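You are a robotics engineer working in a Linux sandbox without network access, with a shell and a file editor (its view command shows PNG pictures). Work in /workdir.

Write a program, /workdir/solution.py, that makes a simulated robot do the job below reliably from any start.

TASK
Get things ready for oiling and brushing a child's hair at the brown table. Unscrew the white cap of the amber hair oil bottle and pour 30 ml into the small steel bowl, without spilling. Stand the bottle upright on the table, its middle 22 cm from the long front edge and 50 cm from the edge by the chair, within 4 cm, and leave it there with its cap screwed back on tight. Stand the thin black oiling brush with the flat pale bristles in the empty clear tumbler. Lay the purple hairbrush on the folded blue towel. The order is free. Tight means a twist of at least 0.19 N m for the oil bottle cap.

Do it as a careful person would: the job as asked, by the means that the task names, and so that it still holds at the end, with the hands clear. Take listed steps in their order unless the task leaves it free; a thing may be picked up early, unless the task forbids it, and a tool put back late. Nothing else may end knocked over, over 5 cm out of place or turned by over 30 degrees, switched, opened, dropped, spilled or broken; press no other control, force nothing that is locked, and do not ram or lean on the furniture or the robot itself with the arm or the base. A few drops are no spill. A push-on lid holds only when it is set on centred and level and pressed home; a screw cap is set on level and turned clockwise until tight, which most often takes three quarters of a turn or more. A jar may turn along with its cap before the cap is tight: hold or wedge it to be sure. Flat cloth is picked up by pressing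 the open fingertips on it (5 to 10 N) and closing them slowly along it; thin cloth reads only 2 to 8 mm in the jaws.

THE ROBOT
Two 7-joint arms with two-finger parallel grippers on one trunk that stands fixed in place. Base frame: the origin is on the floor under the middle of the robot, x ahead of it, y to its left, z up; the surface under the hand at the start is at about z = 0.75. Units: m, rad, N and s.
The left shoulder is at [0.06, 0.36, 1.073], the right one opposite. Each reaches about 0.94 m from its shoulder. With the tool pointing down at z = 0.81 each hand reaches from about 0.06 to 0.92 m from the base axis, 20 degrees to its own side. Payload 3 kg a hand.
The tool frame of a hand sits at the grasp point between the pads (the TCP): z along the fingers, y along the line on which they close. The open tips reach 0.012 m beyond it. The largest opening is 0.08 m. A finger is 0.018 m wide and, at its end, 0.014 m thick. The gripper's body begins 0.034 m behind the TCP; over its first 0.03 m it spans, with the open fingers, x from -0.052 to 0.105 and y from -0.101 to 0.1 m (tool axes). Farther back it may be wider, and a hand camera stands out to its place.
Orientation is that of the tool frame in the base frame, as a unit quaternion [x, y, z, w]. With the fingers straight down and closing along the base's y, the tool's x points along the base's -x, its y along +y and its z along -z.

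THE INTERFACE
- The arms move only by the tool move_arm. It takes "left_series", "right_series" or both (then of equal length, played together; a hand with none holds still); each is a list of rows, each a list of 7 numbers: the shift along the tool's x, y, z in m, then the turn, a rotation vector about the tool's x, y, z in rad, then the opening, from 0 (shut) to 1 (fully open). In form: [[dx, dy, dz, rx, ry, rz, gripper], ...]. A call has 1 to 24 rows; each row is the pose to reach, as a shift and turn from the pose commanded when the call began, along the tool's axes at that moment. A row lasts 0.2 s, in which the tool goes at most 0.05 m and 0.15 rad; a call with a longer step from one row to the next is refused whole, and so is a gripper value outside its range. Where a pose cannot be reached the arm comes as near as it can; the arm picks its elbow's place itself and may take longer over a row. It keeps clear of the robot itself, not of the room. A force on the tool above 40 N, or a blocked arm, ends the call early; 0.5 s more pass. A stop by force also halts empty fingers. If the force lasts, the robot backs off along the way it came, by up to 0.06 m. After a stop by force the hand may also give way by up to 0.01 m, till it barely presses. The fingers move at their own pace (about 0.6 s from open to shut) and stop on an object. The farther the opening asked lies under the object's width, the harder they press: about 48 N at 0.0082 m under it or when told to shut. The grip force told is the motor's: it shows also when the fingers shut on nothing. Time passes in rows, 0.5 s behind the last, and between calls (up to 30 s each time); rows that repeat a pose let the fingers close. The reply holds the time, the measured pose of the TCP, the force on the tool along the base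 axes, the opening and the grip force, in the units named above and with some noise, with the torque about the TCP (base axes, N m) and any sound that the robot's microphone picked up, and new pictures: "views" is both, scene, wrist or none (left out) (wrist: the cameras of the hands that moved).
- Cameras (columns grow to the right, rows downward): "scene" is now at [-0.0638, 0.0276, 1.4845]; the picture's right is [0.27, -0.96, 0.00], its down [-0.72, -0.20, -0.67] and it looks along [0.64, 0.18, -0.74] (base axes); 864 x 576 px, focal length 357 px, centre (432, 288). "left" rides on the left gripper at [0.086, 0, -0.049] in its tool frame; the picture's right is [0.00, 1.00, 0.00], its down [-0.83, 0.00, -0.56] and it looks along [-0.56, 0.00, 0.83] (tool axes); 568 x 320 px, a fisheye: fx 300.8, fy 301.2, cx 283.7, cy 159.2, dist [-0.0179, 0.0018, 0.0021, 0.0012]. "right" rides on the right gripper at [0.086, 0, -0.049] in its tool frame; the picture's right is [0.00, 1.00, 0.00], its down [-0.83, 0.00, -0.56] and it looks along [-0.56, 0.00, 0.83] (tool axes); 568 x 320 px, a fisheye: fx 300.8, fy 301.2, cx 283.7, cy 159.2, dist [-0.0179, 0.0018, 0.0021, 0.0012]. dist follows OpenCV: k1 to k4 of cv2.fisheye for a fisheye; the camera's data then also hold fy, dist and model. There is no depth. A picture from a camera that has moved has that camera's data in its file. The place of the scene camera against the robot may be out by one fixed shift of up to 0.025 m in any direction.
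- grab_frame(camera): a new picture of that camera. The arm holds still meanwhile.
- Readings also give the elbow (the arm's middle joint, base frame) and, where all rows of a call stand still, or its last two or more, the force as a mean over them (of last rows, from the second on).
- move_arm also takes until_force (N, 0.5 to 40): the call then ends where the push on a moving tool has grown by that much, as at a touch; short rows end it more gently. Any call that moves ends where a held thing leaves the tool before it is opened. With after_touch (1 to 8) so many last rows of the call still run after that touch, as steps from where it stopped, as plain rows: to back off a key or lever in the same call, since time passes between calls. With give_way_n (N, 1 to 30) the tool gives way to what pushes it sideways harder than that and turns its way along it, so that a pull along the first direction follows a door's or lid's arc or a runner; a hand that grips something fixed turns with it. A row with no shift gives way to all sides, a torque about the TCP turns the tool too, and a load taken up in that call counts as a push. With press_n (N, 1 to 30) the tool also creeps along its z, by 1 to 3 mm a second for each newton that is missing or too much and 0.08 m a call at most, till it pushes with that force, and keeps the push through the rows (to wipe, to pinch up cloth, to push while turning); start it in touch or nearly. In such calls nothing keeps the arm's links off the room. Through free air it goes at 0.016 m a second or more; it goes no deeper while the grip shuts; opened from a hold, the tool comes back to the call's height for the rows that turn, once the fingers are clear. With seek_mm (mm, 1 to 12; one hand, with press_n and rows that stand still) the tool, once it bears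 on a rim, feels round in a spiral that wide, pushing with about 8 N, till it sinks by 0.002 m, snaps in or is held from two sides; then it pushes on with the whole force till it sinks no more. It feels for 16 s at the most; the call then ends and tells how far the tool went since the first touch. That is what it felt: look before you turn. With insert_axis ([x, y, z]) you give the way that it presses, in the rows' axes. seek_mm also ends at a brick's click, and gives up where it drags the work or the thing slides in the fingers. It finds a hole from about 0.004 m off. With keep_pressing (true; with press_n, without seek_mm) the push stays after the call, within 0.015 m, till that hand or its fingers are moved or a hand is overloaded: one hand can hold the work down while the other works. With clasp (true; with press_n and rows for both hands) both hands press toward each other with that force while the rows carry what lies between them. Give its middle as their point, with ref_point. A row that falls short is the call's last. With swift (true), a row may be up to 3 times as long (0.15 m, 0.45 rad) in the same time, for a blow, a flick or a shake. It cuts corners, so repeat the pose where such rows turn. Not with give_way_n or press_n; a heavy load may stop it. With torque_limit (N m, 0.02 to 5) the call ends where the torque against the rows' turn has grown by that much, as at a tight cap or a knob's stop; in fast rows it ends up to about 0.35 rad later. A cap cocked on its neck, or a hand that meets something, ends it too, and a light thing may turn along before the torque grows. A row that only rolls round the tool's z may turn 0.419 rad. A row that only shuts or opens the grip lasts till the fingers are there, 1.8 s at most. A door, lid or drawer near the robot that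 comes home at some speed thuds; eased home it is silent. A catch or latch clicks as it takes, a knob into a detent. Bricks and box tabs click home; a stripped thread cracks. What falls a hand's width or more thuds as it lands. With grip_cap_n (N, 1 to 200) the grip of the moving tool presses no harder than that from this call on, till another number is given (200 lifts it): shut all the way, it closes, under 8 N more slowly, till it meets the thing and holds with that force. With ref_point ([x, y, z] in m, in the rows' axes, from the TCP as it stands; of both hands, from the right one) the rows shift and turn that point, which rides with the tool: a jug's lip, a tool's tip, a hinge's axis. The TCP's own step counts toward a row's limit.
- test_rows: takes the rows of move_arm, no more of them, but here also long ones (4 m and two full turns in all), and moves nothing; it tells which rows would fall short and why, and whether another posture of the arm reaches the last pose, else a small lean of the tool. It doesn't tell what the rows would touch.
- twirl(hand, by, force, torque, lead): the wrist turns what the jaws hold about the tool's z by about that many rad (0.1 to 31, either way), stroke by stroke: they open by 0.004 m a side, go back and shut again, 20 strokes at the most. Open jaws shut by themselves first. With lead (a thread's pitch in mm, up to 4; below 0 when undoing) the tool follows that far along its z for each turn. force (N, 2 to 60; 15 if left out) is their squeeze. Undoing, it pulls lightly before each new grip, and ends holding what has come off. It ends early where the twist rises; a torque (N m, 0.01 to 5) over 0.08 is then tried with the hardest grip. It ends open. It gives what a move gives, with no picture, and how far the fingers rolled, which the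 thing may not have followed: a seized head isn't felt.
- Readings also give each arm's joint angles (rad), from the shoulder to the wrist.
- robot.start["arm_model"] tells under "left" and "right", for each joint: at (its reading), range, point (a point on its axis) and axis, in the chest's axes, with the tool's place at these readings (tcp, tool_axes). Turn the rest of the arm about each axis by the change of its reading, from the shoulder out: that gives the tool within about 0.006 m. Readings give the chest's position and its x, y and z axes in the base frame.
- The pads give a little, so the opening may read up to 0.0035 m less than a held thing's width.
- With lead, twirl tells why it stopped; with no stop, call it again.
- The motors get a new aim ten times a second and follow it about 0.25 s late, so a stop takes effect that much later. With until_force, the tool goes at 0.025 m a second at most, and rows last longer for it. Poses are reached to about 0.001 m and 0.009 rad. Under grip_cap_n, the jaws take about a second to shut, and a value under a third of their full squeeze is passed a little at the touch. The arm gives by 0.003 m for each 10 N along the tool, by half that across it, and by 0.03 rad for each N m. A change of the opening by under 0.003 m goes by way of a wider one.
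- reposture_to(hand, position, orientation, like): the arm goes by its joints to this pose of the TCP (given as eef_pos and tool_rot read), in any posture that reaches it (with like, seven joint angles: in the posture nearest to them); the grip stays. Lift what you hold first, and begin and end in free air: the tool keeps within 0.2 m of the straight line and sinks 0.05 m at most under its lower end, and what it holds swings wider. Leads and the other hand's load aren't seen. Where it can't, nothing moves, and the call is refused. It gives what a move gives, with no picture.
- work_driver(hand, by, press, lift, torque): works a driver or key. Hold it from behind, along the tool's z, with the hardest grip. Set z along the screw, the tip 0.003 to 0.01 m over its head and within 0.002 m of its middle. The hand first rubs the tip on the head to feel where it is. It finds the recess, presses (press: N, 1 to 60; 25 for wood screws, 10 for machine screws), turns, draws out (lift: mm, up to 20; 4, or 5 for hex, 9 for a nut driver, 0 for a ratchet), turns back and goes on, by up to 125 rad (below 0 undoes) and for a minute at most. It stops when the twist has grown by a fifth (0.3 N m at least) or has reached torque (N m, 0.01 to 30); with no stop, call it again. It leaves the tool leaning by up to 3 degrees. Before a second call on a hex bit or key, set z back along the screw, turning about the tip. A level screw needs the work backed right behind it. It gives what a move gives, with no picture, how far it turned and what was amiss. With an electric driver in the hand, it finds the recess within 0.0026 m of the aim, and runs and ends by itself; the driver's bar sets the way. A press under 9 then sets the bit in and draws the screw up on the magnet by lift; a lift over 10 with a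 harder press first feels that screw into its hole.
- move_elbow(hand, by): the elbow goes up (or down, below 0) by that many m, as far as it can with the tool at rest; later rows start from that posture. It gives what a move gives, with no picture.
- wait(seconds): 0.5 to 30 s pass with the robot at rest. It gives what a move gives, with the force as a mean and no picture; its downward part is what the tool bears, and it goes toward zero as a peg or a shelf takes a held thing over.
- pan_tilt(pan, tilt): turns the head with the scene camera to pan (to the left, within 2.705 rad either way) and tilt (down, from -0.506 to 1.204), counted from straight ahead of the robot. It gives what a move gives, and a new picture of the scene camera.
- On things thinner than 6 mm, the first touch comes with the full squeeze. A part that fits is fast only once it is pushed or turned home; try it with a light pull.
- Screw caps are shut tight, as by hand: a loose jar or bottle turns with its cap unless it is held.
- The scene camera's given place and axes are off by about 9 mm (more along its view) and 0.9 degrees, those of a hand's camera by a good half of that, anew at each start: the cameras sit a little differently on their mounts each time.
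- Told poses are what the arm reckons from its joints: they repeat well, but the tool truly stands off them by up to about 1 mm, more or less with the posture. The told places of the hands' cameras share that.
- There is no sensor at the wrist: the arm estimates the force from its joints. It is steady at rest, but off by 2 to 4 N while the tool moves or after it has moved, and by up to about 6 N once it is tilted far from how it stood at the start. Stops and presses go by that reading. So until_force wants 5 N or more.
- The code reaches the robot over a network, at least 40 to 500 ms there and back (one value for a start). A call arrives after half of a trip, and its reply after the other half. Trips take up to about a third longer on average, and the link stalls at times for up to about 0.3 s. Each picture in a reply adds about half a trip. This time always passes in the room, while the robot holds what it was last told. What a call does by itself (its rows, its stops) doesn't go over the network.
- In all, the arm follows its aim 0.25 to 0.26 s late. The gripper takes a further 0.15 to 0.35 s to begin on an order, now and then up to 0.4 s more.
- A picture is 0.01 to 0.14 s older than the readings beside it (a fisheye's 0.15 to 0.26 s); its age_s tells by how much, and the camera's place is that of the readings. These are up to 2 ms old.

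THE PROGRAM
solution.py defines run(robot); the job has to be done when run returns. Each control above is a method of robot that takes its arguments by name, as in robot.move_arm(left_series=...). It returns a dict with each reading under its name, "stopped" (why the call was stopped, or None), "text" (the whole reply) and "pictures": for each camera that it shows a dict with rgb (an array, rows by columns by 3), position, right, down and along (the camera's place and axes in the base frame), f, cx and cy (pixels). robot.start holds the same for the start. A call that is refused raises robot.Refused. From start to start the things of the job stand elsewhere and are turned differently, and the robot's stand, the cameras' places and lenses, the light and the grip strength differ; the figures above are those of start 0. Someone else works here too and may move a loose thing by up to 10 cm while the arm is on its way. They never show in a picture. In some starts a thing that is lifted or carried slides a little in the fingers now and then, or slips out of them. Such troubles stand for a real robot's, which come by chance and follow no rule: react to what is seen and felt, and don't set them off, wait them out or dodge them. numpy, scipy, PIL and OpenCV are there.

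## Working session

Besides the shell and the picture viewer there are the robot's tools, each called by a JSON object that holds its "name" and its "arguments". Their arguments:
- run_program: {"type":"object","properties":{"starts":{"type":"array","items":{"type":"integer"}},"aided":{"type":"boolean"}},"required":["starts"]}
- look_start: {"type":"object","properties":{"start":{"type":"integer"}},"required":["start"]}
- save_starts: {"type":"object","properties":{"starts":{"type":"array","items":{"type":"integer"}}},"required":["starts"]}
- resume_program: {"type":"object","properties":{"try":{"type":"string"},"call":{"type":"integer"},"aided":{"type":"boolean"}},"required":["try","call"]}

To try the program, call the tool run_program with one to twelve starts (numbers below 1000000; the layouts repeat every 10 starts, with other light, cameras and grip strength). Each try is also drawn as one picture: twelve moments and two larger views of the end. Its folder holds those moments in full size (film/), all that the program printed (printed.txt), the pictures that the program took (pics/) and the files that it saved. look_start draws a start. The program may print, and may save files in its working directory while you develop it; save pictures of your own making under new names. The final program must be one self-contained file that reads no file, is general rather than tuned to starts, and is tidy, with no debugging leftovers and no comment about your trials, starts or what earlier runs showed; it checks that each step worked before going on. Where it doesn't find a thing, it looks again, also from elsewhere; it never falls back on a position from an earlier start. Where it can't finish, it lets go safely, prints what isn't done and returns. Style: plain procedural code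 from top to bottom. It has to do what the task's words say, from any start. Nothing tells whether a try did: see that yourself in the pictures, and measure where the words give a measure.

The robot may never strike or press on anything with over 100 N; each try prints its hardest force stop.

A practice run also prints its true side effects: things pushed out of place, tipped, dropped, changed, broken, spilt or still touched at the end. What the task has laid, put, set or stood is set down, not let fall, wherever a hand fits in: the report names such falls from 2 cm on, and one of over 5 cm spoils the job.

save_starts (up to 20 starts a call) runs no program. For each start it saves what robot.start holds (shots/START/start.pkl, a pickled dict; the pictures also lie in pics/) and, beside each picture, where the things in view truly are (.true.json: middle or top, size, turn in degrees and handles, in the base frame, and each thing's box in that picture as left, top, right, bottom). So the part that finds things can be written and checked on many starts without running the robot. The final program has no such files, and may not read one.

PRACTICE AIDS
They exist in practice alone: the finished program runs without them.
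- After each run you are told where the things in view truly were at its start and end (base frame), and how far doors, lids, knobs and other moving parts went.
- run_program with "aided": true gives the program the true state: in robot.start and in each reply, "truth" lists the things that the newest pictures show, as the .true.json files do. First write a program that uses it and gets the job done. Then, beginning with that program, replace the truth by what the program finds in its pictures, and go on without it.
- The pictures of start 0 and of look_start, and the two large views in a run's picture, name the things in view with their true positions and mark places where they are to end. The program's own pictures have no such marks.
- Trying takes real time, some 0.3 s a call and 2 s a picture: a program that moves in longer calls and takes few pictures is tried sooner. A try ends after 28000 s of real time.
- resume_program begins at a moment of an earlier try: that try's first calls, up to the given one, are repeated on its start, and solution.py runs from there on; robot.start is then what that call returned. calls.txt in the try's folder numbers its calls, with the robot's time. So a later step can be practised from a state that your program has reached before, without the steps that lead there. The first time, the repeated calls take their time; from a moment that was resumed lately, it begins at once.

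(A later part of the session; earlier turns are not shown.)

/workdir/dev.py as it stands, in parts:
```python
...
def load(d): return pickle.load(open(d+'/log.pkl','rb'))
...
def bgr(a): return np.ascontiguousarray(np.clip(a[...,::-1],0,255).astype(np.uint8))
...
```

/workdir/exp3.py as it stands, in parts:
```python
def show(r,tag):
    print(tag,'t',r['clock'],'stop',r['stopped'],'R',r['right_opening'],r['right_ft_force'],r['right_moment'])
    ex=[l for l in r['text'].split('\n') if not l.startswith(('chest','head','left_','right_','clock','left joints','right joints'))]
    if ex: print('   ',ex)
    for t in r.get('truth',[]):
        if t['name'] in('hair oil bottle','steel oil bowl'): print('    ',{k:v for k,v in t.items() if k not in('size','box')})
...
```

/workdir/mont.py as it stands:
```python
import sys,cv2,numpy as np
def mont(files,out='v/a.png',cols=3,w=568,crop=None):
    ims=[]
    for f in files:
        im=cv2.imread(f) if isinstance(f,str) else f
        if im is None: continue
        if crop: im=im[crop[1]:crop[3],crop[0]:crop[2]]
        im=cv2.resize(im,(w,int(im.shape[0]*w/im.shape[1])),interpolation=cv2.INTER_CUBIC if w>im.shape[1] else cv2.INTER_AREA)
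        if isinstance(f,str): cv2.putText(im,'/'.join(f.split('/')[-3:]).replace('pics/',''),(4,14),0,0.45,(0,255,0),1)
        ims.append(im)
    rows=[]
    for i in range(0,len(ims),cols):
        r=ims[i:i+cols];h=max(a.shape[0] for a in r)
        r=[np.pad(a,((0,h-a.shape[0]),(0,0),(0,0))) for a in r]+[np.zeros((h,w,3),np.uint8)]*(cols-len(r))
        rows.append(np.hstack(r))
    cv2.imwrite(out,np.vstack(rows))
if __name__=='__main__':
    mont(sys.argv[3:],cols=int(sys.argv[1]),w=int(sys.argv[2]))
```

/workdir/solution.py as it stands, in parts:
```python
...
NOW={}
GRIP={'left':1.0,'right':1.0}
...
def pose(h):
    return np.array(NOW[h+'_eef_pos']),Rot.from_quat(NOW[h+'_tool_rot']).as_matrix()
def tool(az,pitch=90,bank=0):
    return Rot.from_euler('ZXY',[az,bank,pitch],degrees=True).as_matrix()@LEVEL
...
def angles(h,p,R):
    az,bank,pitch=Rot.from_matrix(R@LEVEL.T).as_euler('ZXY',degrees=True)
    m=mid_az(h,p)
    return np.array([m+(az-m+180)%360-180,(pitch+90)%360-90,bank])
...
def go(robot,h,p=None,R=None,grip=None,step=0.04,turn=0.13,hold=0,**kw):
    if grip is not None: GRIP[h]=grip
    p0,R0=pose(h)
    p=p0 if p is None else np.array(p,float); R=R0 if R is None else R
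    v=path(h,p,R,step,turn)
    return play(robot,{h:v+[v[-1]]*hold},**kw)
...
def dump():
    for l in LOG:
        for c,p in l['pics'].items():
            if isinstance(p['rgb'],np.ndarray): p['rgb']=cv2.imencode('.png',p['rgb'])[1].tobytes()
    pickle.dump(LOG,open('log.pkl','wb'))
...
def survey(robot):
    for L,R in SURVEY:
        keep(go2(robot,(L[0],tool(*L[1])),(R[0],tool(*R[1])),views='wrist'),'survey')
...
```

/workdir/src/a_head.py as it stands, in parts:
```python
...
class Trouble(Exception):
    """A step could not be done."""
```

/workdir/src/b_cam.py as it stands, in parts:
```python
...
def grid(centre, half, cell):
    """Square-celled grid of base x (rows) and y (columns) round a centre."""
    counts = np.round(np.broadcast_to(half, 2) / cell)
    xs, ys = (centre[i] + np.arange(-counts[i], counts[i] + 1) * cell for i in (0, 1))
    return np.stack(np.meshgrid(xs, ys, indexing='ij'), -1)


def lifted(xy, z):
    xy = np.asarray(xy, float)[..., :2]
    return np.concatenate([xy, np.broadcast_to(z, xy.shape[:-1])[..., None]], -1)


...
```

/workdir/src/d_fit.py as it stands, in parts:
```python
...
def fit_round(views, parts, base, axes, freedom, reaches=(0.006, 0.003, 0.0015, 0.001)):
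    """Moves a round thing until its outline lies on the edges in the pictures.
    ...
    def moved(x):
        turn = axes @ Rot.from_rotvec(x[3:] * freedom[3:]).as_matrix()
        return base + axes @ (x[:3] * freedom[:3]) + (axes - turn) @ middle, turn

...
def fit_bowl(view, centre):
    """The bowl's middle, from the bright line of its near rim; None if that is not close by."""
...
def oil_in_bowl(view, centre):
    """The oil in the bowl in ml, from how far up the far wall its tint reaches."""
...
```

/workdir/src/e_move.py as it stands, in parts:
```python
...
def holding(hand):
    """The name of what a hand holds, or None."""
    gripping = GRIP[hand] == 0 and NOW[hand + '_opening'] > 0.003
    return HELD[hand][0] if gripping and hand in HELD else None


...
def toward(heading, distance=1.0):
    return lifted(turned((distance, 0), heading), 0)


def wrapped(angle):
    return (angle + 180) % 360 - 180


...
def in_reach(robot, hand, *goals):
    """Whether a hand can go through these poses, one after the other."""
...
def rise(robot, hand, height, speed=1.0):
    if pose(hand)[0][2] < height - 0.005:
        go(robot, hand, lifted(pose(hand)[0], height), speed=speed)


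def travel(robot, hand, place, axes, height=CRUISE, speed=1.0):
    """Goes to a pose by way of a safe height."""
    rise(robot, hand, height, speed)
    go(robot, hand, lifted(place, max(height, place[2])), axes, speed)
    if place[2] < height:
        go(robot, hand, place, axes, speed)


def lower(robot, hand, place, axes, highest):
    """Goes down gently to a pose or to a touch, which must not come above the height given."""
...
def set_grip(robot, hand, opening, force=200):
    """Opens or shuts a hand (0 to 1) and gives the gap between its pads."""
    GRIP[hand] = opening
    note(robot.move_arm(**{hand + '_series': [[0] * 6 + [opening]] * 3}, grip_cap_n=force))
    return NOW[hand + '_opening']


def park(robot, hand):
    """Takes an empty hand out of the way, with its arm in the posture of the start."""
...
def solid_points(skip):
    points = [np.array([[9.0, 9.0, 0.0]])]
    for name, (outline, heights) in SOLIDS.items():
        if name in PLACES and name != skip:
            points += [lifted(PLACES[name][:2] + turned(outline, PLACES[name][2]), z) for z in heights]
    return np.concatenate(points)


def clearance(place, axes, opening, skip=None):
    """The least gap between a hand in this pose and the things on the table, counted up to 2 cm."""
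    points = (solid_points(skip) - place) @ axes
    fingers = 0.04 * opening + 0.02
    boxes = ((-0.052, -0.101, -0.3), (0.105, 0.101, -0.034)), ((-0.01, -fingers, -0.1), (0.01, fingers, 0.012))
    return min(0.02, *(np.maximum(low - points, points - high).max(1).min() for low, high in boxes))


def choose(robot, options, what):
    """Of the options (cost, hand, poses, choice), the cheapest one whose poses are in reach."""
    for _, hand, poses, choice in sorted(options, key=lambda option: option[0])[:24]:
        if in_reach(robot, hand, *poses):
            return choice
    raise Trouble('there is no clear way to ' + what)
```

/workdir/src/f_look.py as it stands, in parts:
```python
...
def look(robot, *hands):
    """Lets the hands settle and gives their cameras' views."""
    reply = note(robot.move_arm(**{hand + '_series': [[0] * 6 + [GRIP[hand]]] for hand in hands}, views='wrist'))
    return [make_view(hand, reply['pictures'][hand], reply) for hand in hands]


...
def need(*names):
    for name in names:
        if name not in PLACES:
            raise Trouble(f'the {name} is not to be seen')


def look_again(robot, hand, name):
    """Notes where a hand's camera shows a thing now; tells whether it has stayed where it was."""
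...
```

```bash
cd /workdir; cat > src/h_oil.py <<'E'

# ---------------------------------------------------------------- the oil

CAP_GRIP = 0.123                            # height of the grasp point on the cap, over the bottle's base
PASS_PLACE = np.array([0.49, -0.02, 0.915])     # where the bottle's base is when it changes hands
PASS_HEADING = 100
BODY_GRASP = PASS_PLACE + 0.032 * UP + toward(PASS_HEADING, 0.005), tool(PASS_HEADING, 0)
LEFT_ASIDE = np.array([0.48, 0.18, 1.1]), tool(PASS_HEADING)
AFTERFLOW = 7.0     # ml by which the pool still grows once the bottle is tipped back


def fit_bottle(robot, top, base, heading, freedom, slides):
    """Looks at the bottle's top (CAP or MOUTH) from two sides with the left camera; gives base and axis."""
    views = []
    for turn in (90 if heading < 150 else -90, 0):
        go(robot, 'left', base + 0.175 * UP, tool(heading + turn))
        views += look(robot, 'left')
    fits = [fit_round(views, (SHOULDER, top), base + slide, np.eye(3), freedom) for slide in slides]
    base, axes, share = max(fits, key=lambda fit: fit[2])
    if share < 0.35:
        raise Trouble('the top of the bottle is not to be made out')
    return base, axes[:, 2]


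def fit_held_bottle(robot, top):
    """Where the bottle truly is in the right hand, in which it may have slid."""
    slides = [toward(PASS_HEADING, ahead) - down * UP for ahead in (0, 0.005, 0.01) for down in (0, 0.007, 0.014)]
    return fit_bottle(robot, top, PASS_PLACE, PASS_HEADING, (0.005, 0.005, 0.005, 0.01, 0.01, 0), slides)


def grip_top(robot, place, name):
    """Comes down with the left hand and grips the bottle's cap, or its bare neck."""
    set_grip(robot, 'left', 0.7)
    go(robot, 'left', place + 0.03 * UP, speed=0.5)
    lower(robot, 'left', place, None, place[2] + 0.004)
    HELD['left'] = name, pose('left')
    if not 0.013 < set_grip(robot, 'left', 0) < 0.029:
        set_grip(robot, 'left', 0.7)
        raise Trouble('the top of the bottle is not properly between the fingers')


def heading_at_bottle(robot, spot):
    """A heading in which the left hand can hold a bottle that stands on this spot."""
    options = []
    for heading in range(-20, 240, 20):
        place, axes = lifted(spot, TABLE + CAP_GRIP), tool(heading)
        gap = clearance(place, axes, 0.7, 'bottle')
        options.append((abs(heading - PASS_HEADING) / 100 - 200 * gap, 'left',
                        [(lifted(spot, 1.04), axes), (place, axes)], heading))
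    return choose(robot, options, 'the bottle')


def pick_bottle(robot):
    """Lifts the standing bottle by its cap with the left hand."""
    need('bottle')
    GRIP['left'] = 0.7
    for _ in range(4):
        heading = heading_at_bottle(robot, PLACES['bottle'])
        travel(robot, 'left', lifted(PLACES['bottle'], 1.02), tool(heading))
        if look_again(robot, 'left', 'bottle'):
            go(robot, 'left', lifted(PLACES['bottle'], 0.945))
            if look_again(robot, 'left', 'bottle'):
                break
    else:
        raise Trouble('the bottle does not stay in its place')
    base, axis = fit_bottle(robot, CAP, lifted(PLACES['bottle'], TABLE), heading,
                            (0.005, 0.005, 0.001, 0.003, 0.003, 0), [0])
    grip_top(robot, base + CAP_GRIP * axis, 'bottle')
    rise(robot, 'left', 0.91, speed=0.3)
    rise(robot, 'left', PASS_PLACE[2] + CAP_GRIP, speed=0.5)
    if not holding('left'):
        raise Trouble('the bottle has slipped out')
    del PLACES['bottle']


def pass_bottle(robot):
    """The right hand takes the bottle round its body, and the left hand lets go of it."""
    go(robot, 'left', PASS_PLACE + CAP_GRIP * UP, tool(PASS_HEADING), speed=0.5)
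    place, axes = BODY_GRASP
    GRIP['right'] = 1.0
    go(robot, 'right', place - 0.16 * axes[:, 2] + 0.06 * UP, tool(PASS_HEADING + 10, 60))
    go(robot, 'right', place - 0.1 * axes[:, 2], axes)
    go(robot, 'right', place, speed=0.5)
    HELD['right'] = 'bottle', pose('right')
    if not 0.035 < set_grip(robot, 'right', 0) < 0.048:
        leave_bottle(robot)
        raise Trouble('the right hand has not got the bottle')
    set_grip(robot, 'left', 0.7)
    rise(robot, 'left', PASS_PLACE[2] + 0.175, speed=0.5)


def leave_bottle(robot):
    """The right hand opens and draws back from the bottle."""
    set_grip(robot, 'right', 1.0)
    place, axes = pose('right')
    go(robot, 'right', place - 0.1 * axes[:, 2], speed=0.6)
    go(robot, 'right', place - 0.16 * axes[:, 2] + 0.06 * UP, tool(PASS_HEADING + 10, 60))
    park(robot, 'right')


def unscrew_cap(robot):
    """Takes the cap off the held bottle; gives the pouring lip in the right hand's axes."""
    for force in (40, 55, 60):
        base, axis = fit_held_bottle(robot, CAP)
        grip_top(robot, base + CAP_GRIP * axis, 'cap')
        DONE.discard('cap')
        if 'come off' in str(note(robot.twirl(hand='left', by=-12, force=force, lead=-3))['stopped']):
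            if not go(robot, 'left', pose('left')[0] + 0.03 * UP, touch=10) and holding('left'):
                HELD['left'] = 'cap', pose('left')
                place, axes = pose('right')
                return (base + 0.122 * axis + toward(PASS_HEADING, 0.008) - place) @ axes
        set_grip(robot, 'left', 0.7)
        rise(robot, 'left', PASS_PLACE[2] + 0.175, speed=0.5)
    raise Trouble('the cap does not come off')


def pouring_pose(lip, heading, tilt):
    """The right hand's pose that tilts the bottle with its lip over the bowl."""
    axes = tool(heading, tilt)
    height = 0.823 + max(0.0, 0.122 * np.cos(np.radians(tilt)) - 0.01)
    return lifted(PLACES['bowl'], height) - toward(heading, 0.005) - axes @ lip, axes


def set_up_pouring(robot, lip, distance):
    """Brings the bottle over the bowl and the left camera opposite; gives the heading, or None if the bowl moved."""
    def back(heading):
        place, axes = pouring_pose(lip, heading, 45)
        return place + 0.07 * UP - toward(heading, 0.07), axes

    options = []
    for cost, heading in enumerate((105, 120, 90, 135, 75, 150)):
        poses = [back(heading), pouring_pose(lip, heading, 70), pouring_pose(lip, heading, 100)]
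        if clearance(*poses[1], 0.55, 'bowl') > 0.01:
            options.append((cost, 'right', poses, heading))
    heading = choose(robot, options, 'the bowl')
    go(robot, 'right', *back(heading), speed=0.5)
    options = []
    for cost, (side, turn) in enumerate(((0, -25), (0, 25), (-20, 25), (20, -25), (-20, -25), (20, 25))):
        camera = lifted(PLACES['bowl'], 0.79 + distance) + toward(heading + side, distance)
        place, axes = camera - 0.049 * UP - toward(heading + side + turn, 0.086), tool(heading + side + turn)
        options.append((cost, 'left', [(place + 0.08 * UP, axes), (place, axes)], (place, axes)))
    place, axes = choose(robot, options, 'look into the bowl')
    go(robot, 'left', place + 0.08 * UP, axes, speed=0.6)
    if not look_again(robot, 'left', 'bowl'):
        return None
    go(robot, 'right', *pouring_pose(lip, heading, 70), speed=0.4)
    if not in_reach(robot, 'left', (place, axes)):
        return None
    go(robot, 'left', place, axes, speed=0.5)
    ready = look_again(robot, 'left', 'bowl') and in_reach(robot, 'right', pouring_pose(lip, heading, 100))
    return heading if ready else None


def read_oil(robot):
    """The oil in the bowl as the left camera shows it now; None if the bowl is not in its place."""
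    view = make_view('left', robot.grab_frame(camera='left')['pictures']['left'], NOW)
    centre = fit_bowl(view, PLACES['bowl'][:2])
    return None if centre is None else oil_in_bowl(view, centre)


def pour_until_enough(robot, lip, heading):
    """Pours in bouts, and reads the settled pool after each; tells whether the bowl stayed in sight."""
    tilt = 81.0
    for _ in range(6):
        note(robot.wait(seconds=1.5))
        settled = oil = read_oil(robot)
        if oil is None:
            return False
        if oil > OIL_WANTED - 2.5:
            DONE.add('oil')
            return True
        go(robot, 'right', *pouring_pose(lip, heading, tilt), speed=0.25)
        then = NOW['clock']
        while True:
            step = min(0.8, (0.5 if oil < 1 else 0.25) * (NOW['clock'] - then))
            tilt, then = tilt + step, NOW['clock']
            go(robot, 'right', *pouring_pose(lip, heading, tilt))
            oil = read_oil(robot)
            if oil is None or oil > OIL_WANTED - AFTERFLOW or tilt > 100:
                break
        go(robot, 'right', *pouring_pose(lip, heading, 70), speed=0.6)
        if tilt > 100:
            break
    raise Trouble('the oil in the bowl does not come to the amount wanted')


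def pour_oil(robot, lip):
    for attempt in range(5):
        go(robot, 'left', *LEFT_ASIDE, speed=0.6)
        heading = set_up_pouring(robot, lip, 0.196 + 0.01 * attempt)
        if heading is not None and pour_until_enough(robot, lip, heading):
            return
    raise Trouble('the bowl does not stay in sight')


def bring_bottle_back(robot):
    """Takes the open bottle back to where the left hand can reach its top, upright."""
    go(robot, 'left', *LEFT_ASIDE, speed=0.6)
    go(robot, 'right', lifted(pose('right')[0], BODY_GRASP[0][2]), tool(angles('right', *pose('right'))[0], 30), speed=0.4)
    go(robot, 'right', *BODY_GRASP, speed=0.5)
    go(robot, 'right', *BODY_GRASP)


def cap_slide(robot):
    """How far the cap has slid down in the left hand."""
    views = look(robot, 'left')
    base = pose('left')[0] - CAP_GRIP * UP
    fits = [fit_round(views, (CAP,), base - slide * UP, np.eye(3), (0.001, 0.001, 0.005, 0, 0, 0), (0.003, 0.0015, 0.001))
            for slide in (0, 0.005, 0.01)]
    return base[2] - max(fits, key=lambda fit: fit[2])[0][2]


def screw_cap_on(robot):
    slide = cap_slide(robot)
    for _ in range(4):
        base, axis = fit_held_bottle(robot, MOUTH)
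        seat, axes = base + CAP_GRIP * axis, HELD['left'][1][1]
        go(robot, 'left', seat + 0.04 * UP, axes, speed=0.7)
        go(robot, 'left', seat + (slide + 0.02) * UP, speed=0.3)
        touched = lower(robot, 'left', seat + (slide - 0.004) * UP, axes, seat[2] + slide + 0.017)
        if not touched or pose('left')[0][2] > seat[2] + slide + 0.0095:
            rise(robot, 'left', PASS_PLACE[2] + 0.175, speed=0.3)
            continue
        if slide > 0.003:
            set_grip(robot, 'left', 0.45)
            go(robot, 'left', pose('left')[0] - slide * UP, speed=0.3)
        reply = note(robot.twirl(hand='left', by=12, force=30, lead=3, torque=0.3))
        seated = pose('left')[0][2] < seat[2] + 0.003
        set_grip(robot, 'left', 0.7)
        rise(robot, 'left', PASS_PLACE[2] + 0.175, speed=0.5)
        rolled = re.search(r'rolled: (\S+)', reply['text'])
        if 'torque asked' in str(reply['stopped']) and seated and rolled and float(rolled.group(1)) > 2:
            DONE.add('cap')
            return
        unscrew_cap(robot)
        slide = 0.0
    raise Trouble('the cap does not go back on')


def take_bottle_back(robot):
    """The left hand takes the bottle by its top, and the right hand lets go of it."""
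    capped = 'cap' in DONE
    base, axis = fit_held_bottle(robot, CAP if capped else MOUTH)
    spot = HELD['left'][1]
    grip_top(robot, base + (CAP_GRIP if capped else CAP_GRIP - 0.003) * axis, 'bottle')
    HELD['left'] = 'bottle', spot
    leave_bottle(robot)


def stand_bottle(robot, near, reach):
    """Stands the bottle, which hangs from the left hand, on the freest spot within reach of a place."""
    spots = grid(near, reach, reach / 4).reshape(-1, 2)
    away = np.linalg.norm(spots - near[:2], axis=1)
    room = np.linalg.norm(spots[:, None] - solid_points('bottle')[:, :2], axis=2).min(1)
    best = np.argmax(np.minimum(room, 0.05) - 0.3 * away - (away > reach))
    if room[best] < 0.026:
        raise Trouble('there is no room for the bottle')
    place = lifted(spots[best], TABLE + CAP_GRIP)
    axes = tool(heading_at_bottle(robot, place))
    travel(robot, 'left', place + 0.04 * UP, axes, PASS_PLACE[2] + CAP_GRIP, speed=0.5)
    if not lower(robot, 'left', place - 0.006 * UP, axes, place[2] + 0.022):
        raise Trouble('the bottle has not met the table')
    set_grip(robot, 'left', 0.7)
    rise(robot, 'left', 0.99, speed=0.5)
    PLACES['bottle'] = np.r_[spots[best], 0]
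    look_again(robot, 'left', 'bottle')


def serve_oil(robot):
    need('table', 'bowl')
    pick_bottle(robot)
    if 'oil' not in DONE:
        pass_bottle(robot)
        lip = unscrew_cap(robot)
        pour_oil(robot, lip)
        bring_bottle_back(robot)
        screw_cap_on(robot)
        take_bottle_back(robot)
    stand_bottle(robot, PLACES['table'], 0.02)
    park(robot, 'left')
    if np.linalg.norm(PLACES['bottle'][:2] - PLACES['table'][:2]) > 0.027:
        raise Trouble('the bottle does not stand on its place')
    DONE.add('bottle')

E
cat > src/i_run.py <<'E'

# ---------------------------------------------------------------- the whole job

def put_back(robot, hand):
    """Sets a held brush down where it was picked up."""
    place, axes = HELD[hand][1]
    travel(robot, hand, place + 0.04 * UP, axes, 1.04, speed=0.6)
    lower(robot, hand, place - 0.002 * UP, axes, place[2] + 0.03)
    set_grip(robot, hand, 0.6)


def let_go(robot):
    """Brings whatever the hands hold safely to rest, and takes them out of the way."""
    def close_bottle(robot):
        if holding('right') == 'bottle':
            bring_bottle_back(robot)
            if holding('left') == 'cap':
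                screw_cap_on(robot)

    def free_right(robot):
        if holding('right') == 'bottle' and not holding('left'):
            take_bottle_back(robot)

    def free_left(robot):
        if holding('left') == 'bottle':
            stand_bottle(robot, PLACES['table'], 0.02)

    def clear(hand):
        if holding(hand) in ('hairbrush', 'oiling brush'):
            put_back(robot, hand)
        if not holding(hand):
            set_grip(robot, hand, 0.7)
            park(robot, hand)

    for step in (close_bottle, free_right, free_left, lambda _: clear('right'), lambda _: clear('left')):
        try:
            step(robot)
        except (Trouble, robot.Refused) as trouble:
            print('While letting go:', trouble)


def run(robot):
    note(robot.start)
    GRIP.update(left=1.0, right=1.0)
    MOUNT.update(left=np.zeros(6), right=np.zeros(6))
    DONE.add('cap')
    surveys, stale = 0, True
    for job in (lay_hairbrush, stand_oiling_brush, serve_oil):
        for _ in range(4):
            try:
                if stale:
                    surveys += 1
                    survey(robot, surveys - 1)
                    stale = False
                job(robot)
                break
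            except (Trouble, robot.Refused) as trouble:
                print('Trouble:', trouble)
                stale = True
                let_go(robot)
    undone = [words for part, words in (('hairbrush', 'the hairbrush is not on the towel'),
                                        ('oiling brush', 'the oiling brush is not in the tumbler'),
                                        ('oil', 'the oil is not poured'),
                                        ('cap', 'the cap is not screwed on'),
                                        ('bottle', 'the bottle is not on its place')) if part not in DONE]
    print('Not done: ' + '; '.join(undone) if undone else 'All done.')
E
cat > devlog.py <<'E'


# ======== development logging (never part of the final file)
import pickle, sys, time
np.set_printoptions(precision=4, suppress=True, linewidth=220)
LOG, TRUTH, OUT = [], {}, open('dev.txt', 'w')
def say(*a):
    print('%6.1f' % NOW.get('clock', 0), *a, file=OUT, flush=True)
def caller(skip=('look', 'caller', 'mv', 'wrap', '<listcomp>', 'move', 'go', 'note', 'nt', 'rise', 'travel')):
    f, names = sys._getframe(1), []
    while f and f.f_code.co_name not in ('run', '_run') and len(names) < 2:
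        if f.f_code.co_name not in skip: names.append(f.f_code.co_name)
        f = f.f_back
    return '<'.join(names)
_note, _make_view, _run = note, make_view, run
def nt(reply):
    for t in reply.get('truth') or []: TRUTH[t['name']] = t
    _note(reply)
    if reply.get('stopped'): say('STOP', caller(), reply['stopped'][:70], re.findall(r'rolled: \S+', reply['text']), NOW['left_eef_pos'], NOW['right_eef_pos'])
    if 'sound' in reply.get('text', '').lower(): say('SOUND', [l for l in reply['text'].split('\n') if 'sound' in l.lower()])
    return reply
def mv(hand, picture, readings):
    v = _make_view(hand, picture, readings)
    LOG.append(dict(tag=caller(), pics={hand: dict(picture, rgb=cv2.imencode('.png', np.asarray(picture['rgb']))[1].tobytes())}, all=dict(TRUTH),
                    now={k: x for k, x in NOW.items() if k not in ('pictures', 'truth', 'text')}, places={k: x.copy() for k, x in PLACES.items()}))
    return v
note, make_view = nt, mv
NAMES = {'towel': 'folded hand towel', 'bottle': 'hair oil bottle', 'bowl': 'steel oil bowl', 'laid hairbrush': 'hairbrush'}
def err(name, place):
    t = TRUTH.get(NAMES.get(name, name))
    return '' if t is None or place is None else 'err %s %.0f' % (np.round((place[:2] - t['centre'][:2]) * 1000, 1), wrapped(place[2] - t.get('yaw', 0)))
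def spy(name, show):
    f = globals()[name]
    def wrap(*a, **k):
        t = time.process_time(); r = f(*a, **k); s = show(r, *a, **k)
        if s is not None: say('#%d' % (len(LOG) - 1), name, caller(), s, '' if time.process_time() - t < 1.5 else 'cpu %.1f' % (time.process_time() - t))
        return r
    globals()[name] = wrap
def fit_err(r, views, parts, *a):
    t = TRUTH.get('oil bottle cap' if len(parts) == 1 else 'hair oil bottle')
    top = r[0] + 0.119 * r[1][:, 2]
    return '%s tilt %s q %.2f' % (top, np.round(np.degrees(r[1][:2, 2]), 1), r[2]) + ('' if t is None else ' err %s' % np.round((top - t['centre'] - (len(parts) > 1) * 0.058 * UP) * 1000, 1))
spy('match', lambda r, v, n, c, h: None if np.max(h) < 0.02 else '%s %s %.2f %s' % (n, r[0], r[1], err(n, r[0])))
spy('fit_round', fit_err)
spy('calibrate', lambda r, v: '%s %s' % (r, MOUNT))
spy('choose', lambda r, robot, o, w: '%s %s of %d' % (w, r if not isinstance(r, tuple) or len(r) > 2 else (r[0], angles('left', *r)), len(o)))
spy('in_reach', lambda r, robot, hand, *g: None if r else '%s NO %s %s' % (hand, g[-1][0], angles(hand, *g[-1])))
spy('set_grip', lambda r, robot, hand, o, f=200: '%s %.2f -> %.4f %.1fN' % (hand, o, r, NOW[hand + '_grasp_force']) if o == 0 else None)
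spy('read_oil', lambda r, robot: '%s tilt %.1f' % (r if r is None else round(r, 1), angles('right', *pose('right'))[1]))
spy('lower', lambda r, robot, hand, p, a, h: '%s z %.4f aim %.4f' % (r, pose(hand)[0][2], p[2]))
spy('cap_slide', lambda r, robot: '%.4f' % r)
spy('find_standing_brush', lambda r, *a: str(r))
_let_go = let_go
def let_go(robot):
    say('TROUBLE', sys.exc_info()[1]); _let_go(robot)
def run(robot):
    try: (globals().get('experiment') or _run)(robot)
    finally:
        say('END', DONE); pickle.dump(LOG, open('log.pkl', 'wb'))
E
cat > build.sh <<'E'
#!/bin/sh
cd /workdir; cat src/*.py > solution.py
for f in "$@"; do cat $f >> solution.py; done
python3 -c "import ast;ast.parse(open('solution.py').read())"; python3 -m pyflakes solution.py 2>/dev/null | head; wc -l solution.py
E
chmod +x build.sh; ./build.sh devlog.py; grep -h "seat" runs/007_start*/printed.txt
```

```text
1298 solution.py
seat [0.0002 0.0005 0.002 ]
seat [ 0.0005 -0.0009  0.0005]
seat [ 0.0006 -0.0004  0.0014]
seat [ 0.0003 -0.0004  0.0013]
seat [-0.0007 -0.0009  0.0019]
seat [-0.0003 -0.0003  0.0004]
seat [-0.002  -0.0013  0.0011]
seat [-0.0004 -0.0006  0.0126]
```

{"name": "run_program", "arguments": {"starts": [0], "aided": true}}

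```text
start 0: the program ran to its end; ended at 650 s after 280 calls; force stops 0; side effects: none; picture: runs/009_start0/film.png
truly, at the start (base frame, m): hair oil bottle middle [0.518, 0.017, 0.811], turned -152.0 degrees; steel oil bowl middle [0.397, -0.187, 0.769], turned -57.0 degrees; table front strip top [0.478, 0.14, 0.75], turned -90.0 degrees; oiling brush middle [0.539, -0.136, 0.754], turned 122.0 degrees; tumbler middle [0.677, 0.048, 0.796], turned -132.0 degrees; hairbrush middle [0.431, 0.0, 0.77], turned -90.0 degrees; folded hand towel middle [0.453, 0.392, 0.777], turned 86.0 degrees; oil bottle cap middle [0.518, 0.017, 0.869], turned -152.0 degrees; charging plug middle [0.674, 0.245, 0.753], turned 141.0 degrees; hair piece middle [0.66, -0.325, 0.753], its own corners [[0.641, -0.185, 0.753], [0.621, -0.425, 0.753], [0.693, -0.465, 0.753], [0.679, -0.185, 0.753]], 100% lying open; folded notice middle [0.674, 0.443, 0.765], its own corners [[0.59, 0.408, 0.75], [0.61, 0.392, 0.807], [0.711, 0.516, 0.807], [0.691, 0.532, 0.75]], 53% lying open; hair band middle [0.725, -0.203, 0.752]; phone middle [0.746, 0.352, 0.754], turned 141.0 degrees
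truly, at the end (base frame, m): hair oil bottle middle [0.569, 0.013, 0.811], turned -156.0 degrees; steel oil bowl middle [0.397, -0.187, 0.769], turned -57.0 degrees; table front strip top [0.478, 0.14, 0.75], turned -90.0 degrees; oiling brush middle [0.539, -0.136, 0.754], turned 122.0 degrees; tumbler middle [0.677, 0.048, 0.796], turned -132.0 degrees; hairbrush middle [0.458, 0.396, 0.825], turned -95.0 degrees; folded hand towel middle [0.453, 0.392, 0.777], turned 86.0 degrees; folded notice middle [0.674, 0.443, 0.765], its own corners [[0.59, 0.408, 0.75], [0.61, 0.392, 0.807], [0.711, 0.516, 0.807], [0.691, 0.532, 0.75]], 53% lying open; hair piece middle [0.66, -0.325, 0.753], its own corners [[0.641, -0.185, 0.753], [0.621, -0.425, 0.753], [0.693, -0.465, 0.753], [0.679, -0.185, 0.753]], 100% lying open; oil bottle cap middle [0.582, 0.156, 0.761], turned -37.0 degrees; charging plug middle [0.674, 0.245, 0.753], turned 141.0 degrees
truly, parts that move: pin box lid turns from 0 (shut) to 115 (open) degrees: -0 at the start, -0 to -0 on the way, -0 at the end; section clip jaw turns from 0 (shut) to 26 (open) degrees: -0 at the start, -0 to -0 on the way, -0 at the end; orange hair clip jaw turns from 0 (shut) to 26 (open) degrees: -0 at the start, -0 to -0 on the way, -0 at the end; card wallet flap turns from 0 (shut) to 170 (open) degrees: -0 at the start, -0 to -0 on the way, -0 at the end; trinket box lid turns from 0 (shut) to 105 (open) degrees: -0 at the start, -0 to -0 on the way, -0 at the end
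Trouble: the oiling brush is no longer to be seen
Trouble: the oiling brush is no longer to be seen
Trouble: the oiling brush is no longer to be seen
Trouble: the oiling brush is no longer to be seen
Trouble: stopped in row 10 (left hand): the held thing left the tool; the commanded pose is now the measured one
While letting go: the bottle is no longer to be seen
Trouble: the bottle is not to be seen
Trouble: the bottle is not to be seen
Trouble: the bottle is not to be seen
Not done: the oiling brush is not in the tumbler; the oil is not poured; the cap is not screwed on; the bottle is not on its place
```

```bash
cd /workdir; cat runs/009_start0/dev.txt | cut -c1-190 | awk 'NR<45 || /^ *(3[0-9][0-9]|4[0-9][0-9]|5[0-2][0-9])\./' | grep -v "survey" | head -130
```

```text
  29.1 #9 choose pick_up<lay_hairbrush the hairbrush ('left', -0.095, 180) of 1 
  53.2 #10 match <genexpr><look_again hairbrush [  0.429   0.002 270.   ] 0.93 err [-2.  2.] 0 
  55.9 #11 match <genexpr><look_again hairbrush [  0.429   0.005 270.   ] 0.82 err [-2.  5.] 0 
  60.1 #11 lower pick_up<lay_hairbrush False z 0.7643 aim 0.7640 
  61.9 #11 set_grip pick_up<lay_hairbrush left 0.00 -> 0.0268 47.4N 
  65.2 #11 choose lay_hairbrush the towel 0 of 2 
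  69.7 #12 match <genexpr><look_again towel [ 0.458  0.398 85.   ] 0.69 err [5. 6.] -1 
  69.7 #12 choose lay_hairbrush the towel 0 of 2 
  72.1 #13 match <genexpr><look_again towel [ 0.46    0.396  83.3333] 0.69 err [7. 4.] -3 
  74.6 #14 match <genexpr><look_again towel [ 0.458  0.402 85.   ] 0.58 err [ 5. 10.] -1 
  78.5 STOP lower<lay_hairbrush stopped in row 2 (left hand): the force on the tool changed by as much [] [0.4663, 0.4964, 0.8197] [0.4501, -0.4198, 1.0998]
  78.5 #14 lower lay_hairbrush True z 0.8197 aim 0.8000 
  83.4 #15 match find<lay_hairbrush laid hairbrush [  0.457   0.396 265.   ] 0.92 err [-1.  0.] 0 
  84.8 #16 match <genexpr><look_again towel [ 0.46    0.398  83.3333] 0.67 err [7. 6.] -3 
  90.2 #16 choose pick_up<stand_oiling_brush the oiling brush ('right', -0.06, 180) of 18 
  96.5 #17 match <genexpr><look_again oiling brush [  0.538  -0.135 122.5  ] 0.48 err [-1.  1.] 0 
  99.1 #18 match <genexpr><look_again oiling brush [  0.574   -0.183  105.8333] 0.22 err [ 35. -47.] -16 
  99.1 TROUBLE the oiling brush is no longer to be seen
 140.3 #28 choose pick_up<stand_oiling_brush the oiling brush ('right', -0.06, 180) of 18 
 160.8 #29 match <genexpr><look_again oiling brush [  0.539  -0.135 122.5  ] 0.48 err [-0.  1.] 0 
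 163.6 #30 match <genexpr><look_again oiling brush [  0.574   -0.183  105.8333] 0.20 err [ 35. -47.] -16 
 163.6 TROUBLE the oiling brush is no longer to be seen
 204.5 #40 choose pick_up<stand_oiling_brush the oiling brush ('right', -0.06, 180) of 18 
 327.2 #64 choose heading_at_bottle<pick_bottle the bottle 100 of 13 
 345.6 #65 match <genexpr><look_again bottle [0.517 0.018 0.   ] 0.94 err [-1.  1.] 152 
 347.9 #66 match <genexpr><look_again bottle [0.517 0.019 0.   ] 0.71 err [-1.  2.] 152 
 356.4 #68 fit_round fit_bottle<pick_bottle [0.5175 0.0159 0.8675] tilt [-0. -0.] q 0.59 err [-0.5 -1.1 -1.5] 
 360.9 #68 lower grip_top<pick_bottle False z 0.8718 aim 0.8715 
 362.7 #68 set_grip grip_top<pick_bottle left 0.00 -> 0.0239 48.4N 
 376.9 #68 set_grip pass_bottle<serve_oil right 0.00 -> 0.0423 47.4N 
 388.4 #70 fit_round fit_bottle<fit_held_bottle [ 0.4895 -0.0203  1.0333] tilt [-0.2 -0. ] q 0.46 err [-0.5 -1.3 -1.7] 
 388.4 #70 fit_round fit_bottle<fit_held_bottle [ 0.4896 -0.0203  1.0332] tilt [-0.2 -0. ] q 0.46 err [-0.4 -1.3 -1.8] 
 388.4 #70 fit_round fit_bottle<fit_held_bottle [ 0.4896 -0.0203  1.0332] tilt [-0.2 -0. ] q 0.45 err [-0.4 -1.3 -1.8] 
 388.4 #70 fit_round fit_bottle<fit_held_bottle [ 0.4896 -0.0203  1.0333] tilt [-0.2 -0. ] q 0.46 err [-0.4 -1.3 -1.7] 
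 388.4 #70 fit_round fit_bottle<fit_held_bottle [ 0.4896 -0.0203  1.0332] tilt [-0.2 -0. ] q 0.46 err [-0.4 -1.3 -1.8] 
 388.4 #70 fit_round fit_bottle<fit_held_bottle [ 0.4896 -0.0203  1.0332] tilt [-0.2 -0. ] q 0.44 err [-0.4 -1.3 -1.8] 
 388.4 #70 fit_round fit_bottle<fit_held_bottle [ 0.4895 -0.0203  1.0333] tilt [-0.2 -0. ] q 0.46 err [-0.5 -1.3 -1.7] 
 388.4 #70 fit_round fit_bottle<fit_held_bottle [ 0.4897 -0.0202  1.033 ] tilt [-0.1  0. ] q 0.51 err [-0.3 -1.2 -2. ] 
 388.4 #70 fit_round fit_bottle<fit_held_bottle [ 0.4886 -0.016   1.0228] tilt [0.1 0.2] q 0.10 err [ -1.4   3.  -12.2] 
 393.8 #70 lower grip_top<unscrew_cap False z 1.0376 aim 1.0370 
 395.7 #70 set_grip grip_top<unscrew_cap left 0.00 -> 0.0239 47.6N 
 426.1 STOP unscrew_cap<serve_oil it has come off its thread and is still held ['rolled: -5.428'] [0.4898, -0.0194, 1.0455] [0.4881, -0.0149, 0.9471]
 435.1 #70 choose set_up_pouring<pour_oil the bowl 105 of 6 
 439.1 #70 choose set_up_pouring<pour_oil look into the bowl (array([ 0.3313, -0.0834,  0.937 ]), array([-280.,   90.,    0.])) of 6 
 441.9 STOP set_up_pouring<pour_oil stopped in row 10 (left hand): the held thing left the tool; the comma [] [0.3832, 0.0079, 1.0466] [0.432, -0.3245, 0.908]
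 441.9 TROUBLE stopped in row 10 (left hand): the held thing left the tool; the commanded pose is now the measured one
 458.8 #72 fit_round fit_bottle<fit_held_bottle [ 0.4901 -0.0209  1.0339] tilt [-0.1 -0.1] q 0.61 err [ 0.1 -0.9 -1.1] 
 458.8 #72 fit_round fit_bottle<fit_held_bottle [ 0.4901 -0.0209  1.0338] tilt [-0.1 -0.1] q 0.62 err [ 0.1 -0.9 -1.2] 
 458.8 #72 fit_round fit_bottle<fit_held_bottle [ 0.4906 -0.0194  1.0221] tilt [0.1 0.3] q 0.20 err [  0.6   0.6 -12.9] 
 458.8 #72 fit_round fit_bottle<fit_held_bottle [ 0.4901 -0.0209  1.0338] tilt [-0.1 -0. ] q 0.61 err [ 0.1 -0.9 -1.2] 
 458.8 #72 fit_round fit_bottle<fit_held_bottle [ 0.4908 -0.0207  1.0329] tilt [0.1 0. ] q 0.59 err [ 0.8 -0.7 -2.1] 
 458.8 #72 fit_round fit_bottle<fit_held_bottle [ 0.4908 -0.0194  1.0192] tilt [-0.   0.5] q 0.20 err [  0.8   0.6 -15.8] 
 458.8 #72 fit_round fit_bottle<fit_held_bottle [ 0.488  -0.0118  1.0309] tilt [-0.   0.4] q 0.14 err [-2.   8.2 -4.1] 
 458.8 #72 fit_round fit_bottle<fit_held_bottle [ 0.4892 -0.0162  1.0234] tilt [0.4 0.3] q 0.20 err [ -0.8   3.8 -11.6] 
 458.8 #72 fit_round fit_bottle<fit_held_bottle [ 0.4899 -0.0178  1.0209] tilt [0.2 0.3] q 0.20 err [ -0.1   2.2 -14.1] 
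 464.8 #72 lower grip_top<take_bottle_back False z 1.0347 aim 1.0348 
 466.9 #72 set_grip grip_top<take_bottle_back left 0.00 -> 0.0173 48.0N 
 478.4 #72 choose heading_at_bottle<stand_bottle the bottle 100 of 13 
 484.9 STOP lower<stand_bottle stopped in row 2 (left hand): the force on the tool changed by as much [] [0.5685, 0.0121, 0.8738] [0.4499, -0.4203, 1.1001]
 484.9 #72 lower stand_bottle<free_left True z 0.8738 aim 0.8670 
 489.6 #73 match <genexpr><look_again bottle [0.567 0.014 0.   ] 0.46 err [-2.  1.] 156 
```

View /workdir/runs/009_start0/film.png

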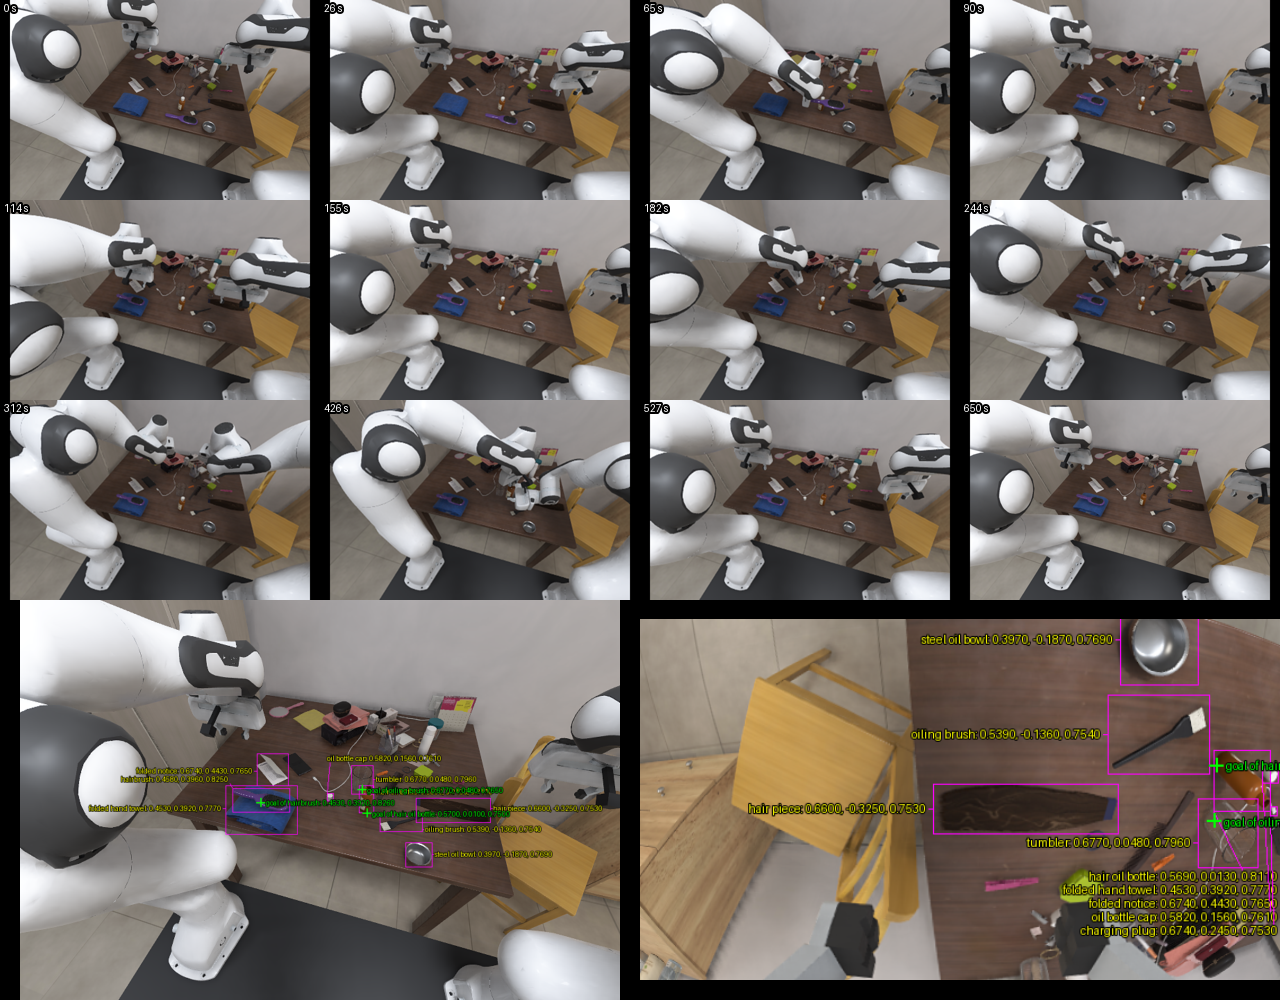

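```bash
cd /workdir; grep -n "twirl" runs/009_start0/calls.txt | cut -c1-150; awk '$0 ~ /^ *(19[0-9]|20[0-9]|21[0-9])[ :.]/' runs/009_start0/calls.txt | cut -c1-140; cat > show.py <<'E'
from dev import *
d=sys.argv[1] if '/' in sys.argv[1] else glob.glob('runs/'+sys.argv[1]+'*')[0]; L=load(d); cols=int(sys.argv[2]); ims=[]
for a in sys.argv[3:]:
    for i in (range(int(a.split('-')[0]),int(a.split('-')[1])+1) if '-' in a else [int(a)]):
        v=views([L[i]])[0]; im=bgr(v['rgb']); cv2.putText(im,'%d %s'%(i,v['tag'][:30]),(4,14),0,0.5,(0,255,0),1); ims.append(im)
mont(ims,cols=cols,w=min(568,1500//cols))
E
python3 show.py 009_start0 3 11 13 14 17 18 66 68 69 70 71 72 73; grep survey runs/009_start0/dev.txt | head -9 | cut -c1-200
```

```text
181:181 426.1 s twirl
190 446.0 s move_arm
191 449.5 s move_arm
192 450.5 s move_arm
193 453.6 s move_arm
194 454.6 s move_arm
195 457.9 s move_arm
196 458.8 s move_arm
197 461.6 s move_arm
198 462.9 s move_arm
199 464.8 s move_arm
200 466.9 s move_arm
201 468.9 s move_arm
202 470.4 s move_arm
203 473.1 s move_arm
204 474.1 s move_arm
205 477.4 s move_arm
206 478.4 s reposture_to
207 478.7 s test_rows
208 480.2 s move_arm
209 482.2 s move_arm
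210 484.9 s move_arm
211 486.6 s move_arm
212 488.6 s move_arm
213 489.6 s move_arm
214 491.5 s move_arm
215 492.4 s move_arm
216 493.4 s reposture_to
217 494.8 s move_arm
218 495.9 s move_arm
219 499.0 s move_arm
  29.1 #9 calibrate survey True {'left': array([-0.0056,  0.0003, -0.0017, -0.0036, -0.0038,  0.002 ]), 'right': array([-0.0008, -0.0002,  0.0023, -0.0079, -0.0071,  0.0025])} cpu 3.5
  29.1 #9 match find<survey table [0.57  0.012 0.   ] 0.73  
  29.1 #9 match find<survey towel [ 0.454  0.382 85.   ] 0.72 err [  1. -10.] -1 
  29.1 #9 match find<survey hairbrush [  0.429   0.    270.   ] 0.75 err [-2.  0.] 0 cpu 2.9
  29.1 #9 match find<survey tumbler [0.677 0.047 0.   ] 0.80 err [-0. -1.] 132 cpu 3.7
  29.1 #9 match find<survey oiling brush [  0.539  -0.136 122.5  ] 0.74 err [-0.  0.] 0 cpu 3.4
  29.1 #9 match find<survey bowl [ 0.397 -0.189  0.   ] 0.67 err [-0. -2.] 57 
  29.1 #9 match find<survey bottle [0.517 0.015 0.   ] 0.73 err [-1. -2.] 152 
  29.1 #9 match find<survey fallen bottle [  0.534  -0.017 128.   ] 0.27  cpu 2.6
```

View /workdir/v/a.png

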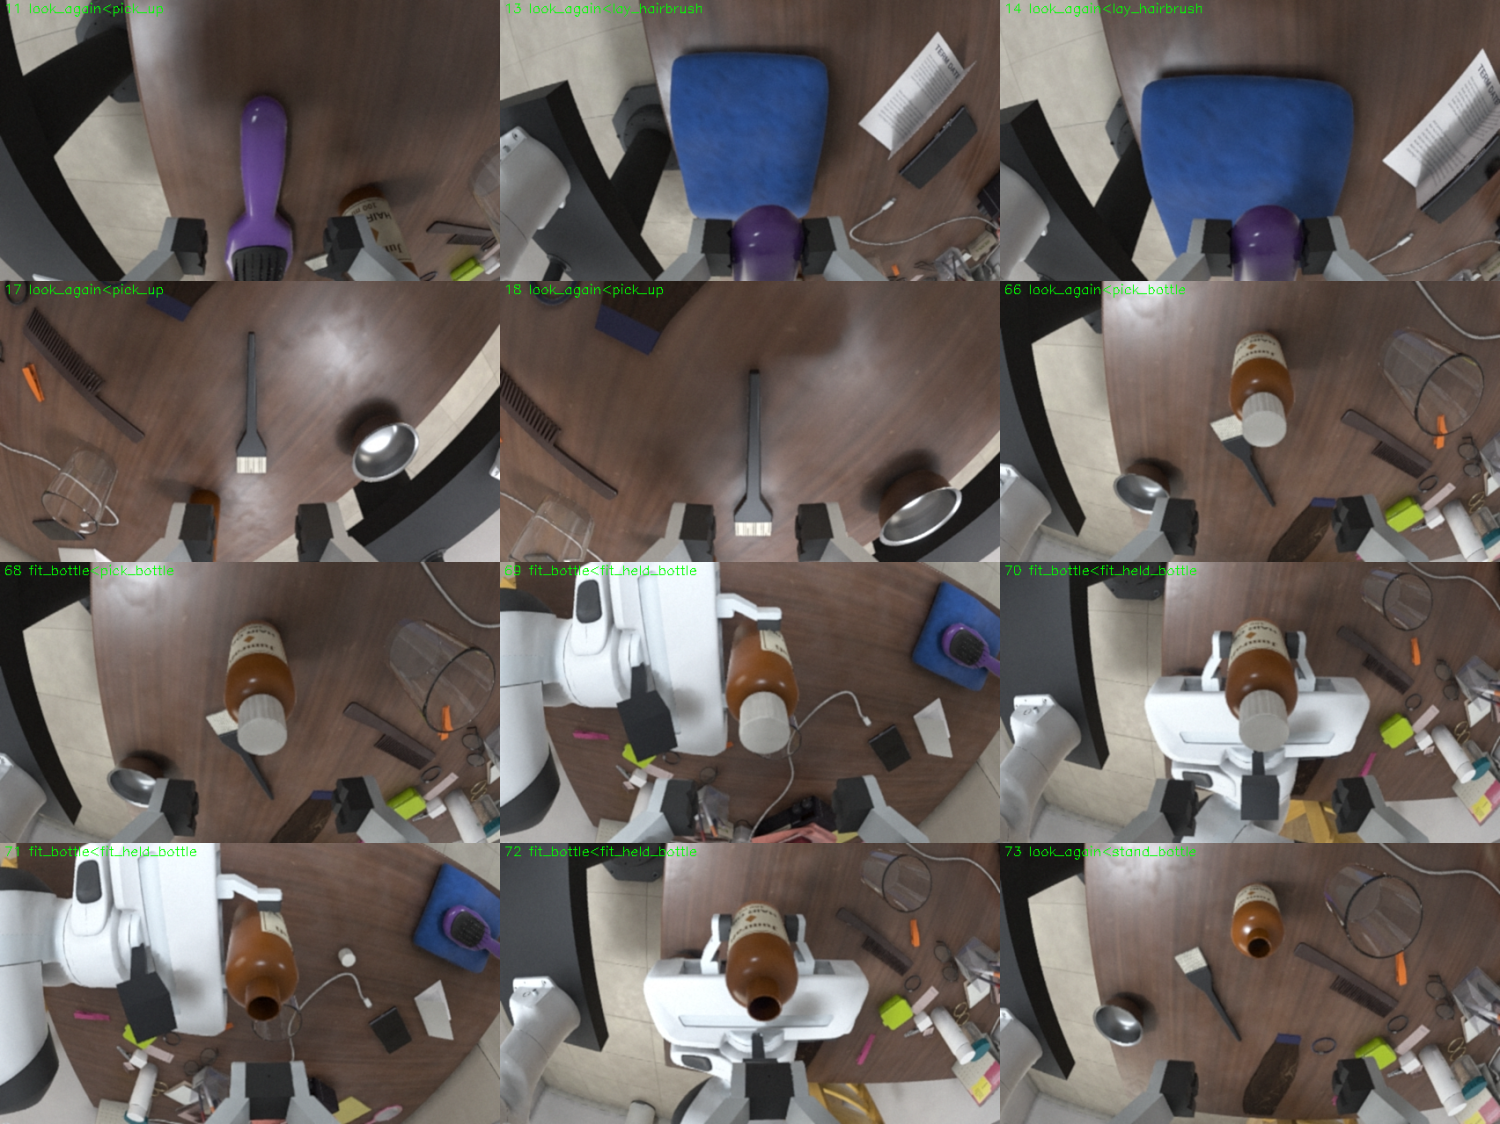

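```bash
cd /workdir; sed -n 180,189p runs/009_start0/calls.txt; cat > x1.py <<'E'
def experiment(robot):
    MOUNT.update(left=np.zeros(6), right=np.zeros(6)); GRIP.update(left=0,right=0); HELD['left']='cap',None
    note(robot.start); print(list(robot.start.keys())[:5])
    def rel(tag):
        t=TRUTH['oil bottle cap']; p,R=pose('left'); print(tag,NOW['clock'],p,np.round(np.array(t['centre'])-p,4),t['centre'],t.get('tilt'),NOW['left_opening'])
    try:
        go(robot,'left',np.array([0.3313,-0.0834,1.017]),tool(80),speed=0.6)
    except Trouble as e: print(e)
    for i in range(3):
        note(robot.grab_frame(camera='scene')); rel(i)
    look(robot,'left'); rel('l')
E
./build.sh devlog.py x1.py
```

```text
180 395.7 s move_arm
181 426.1 s twirl
182 428.0 s move_arm
183 433.6 s move_arm
184 435.1 s move_arm
185 435.4 s test_rows
186 439.1 s move_arm
187 439.3 s test_rows
188 441.9 s move_arm
189 444.2 s move_arm
1309 solution.py
```

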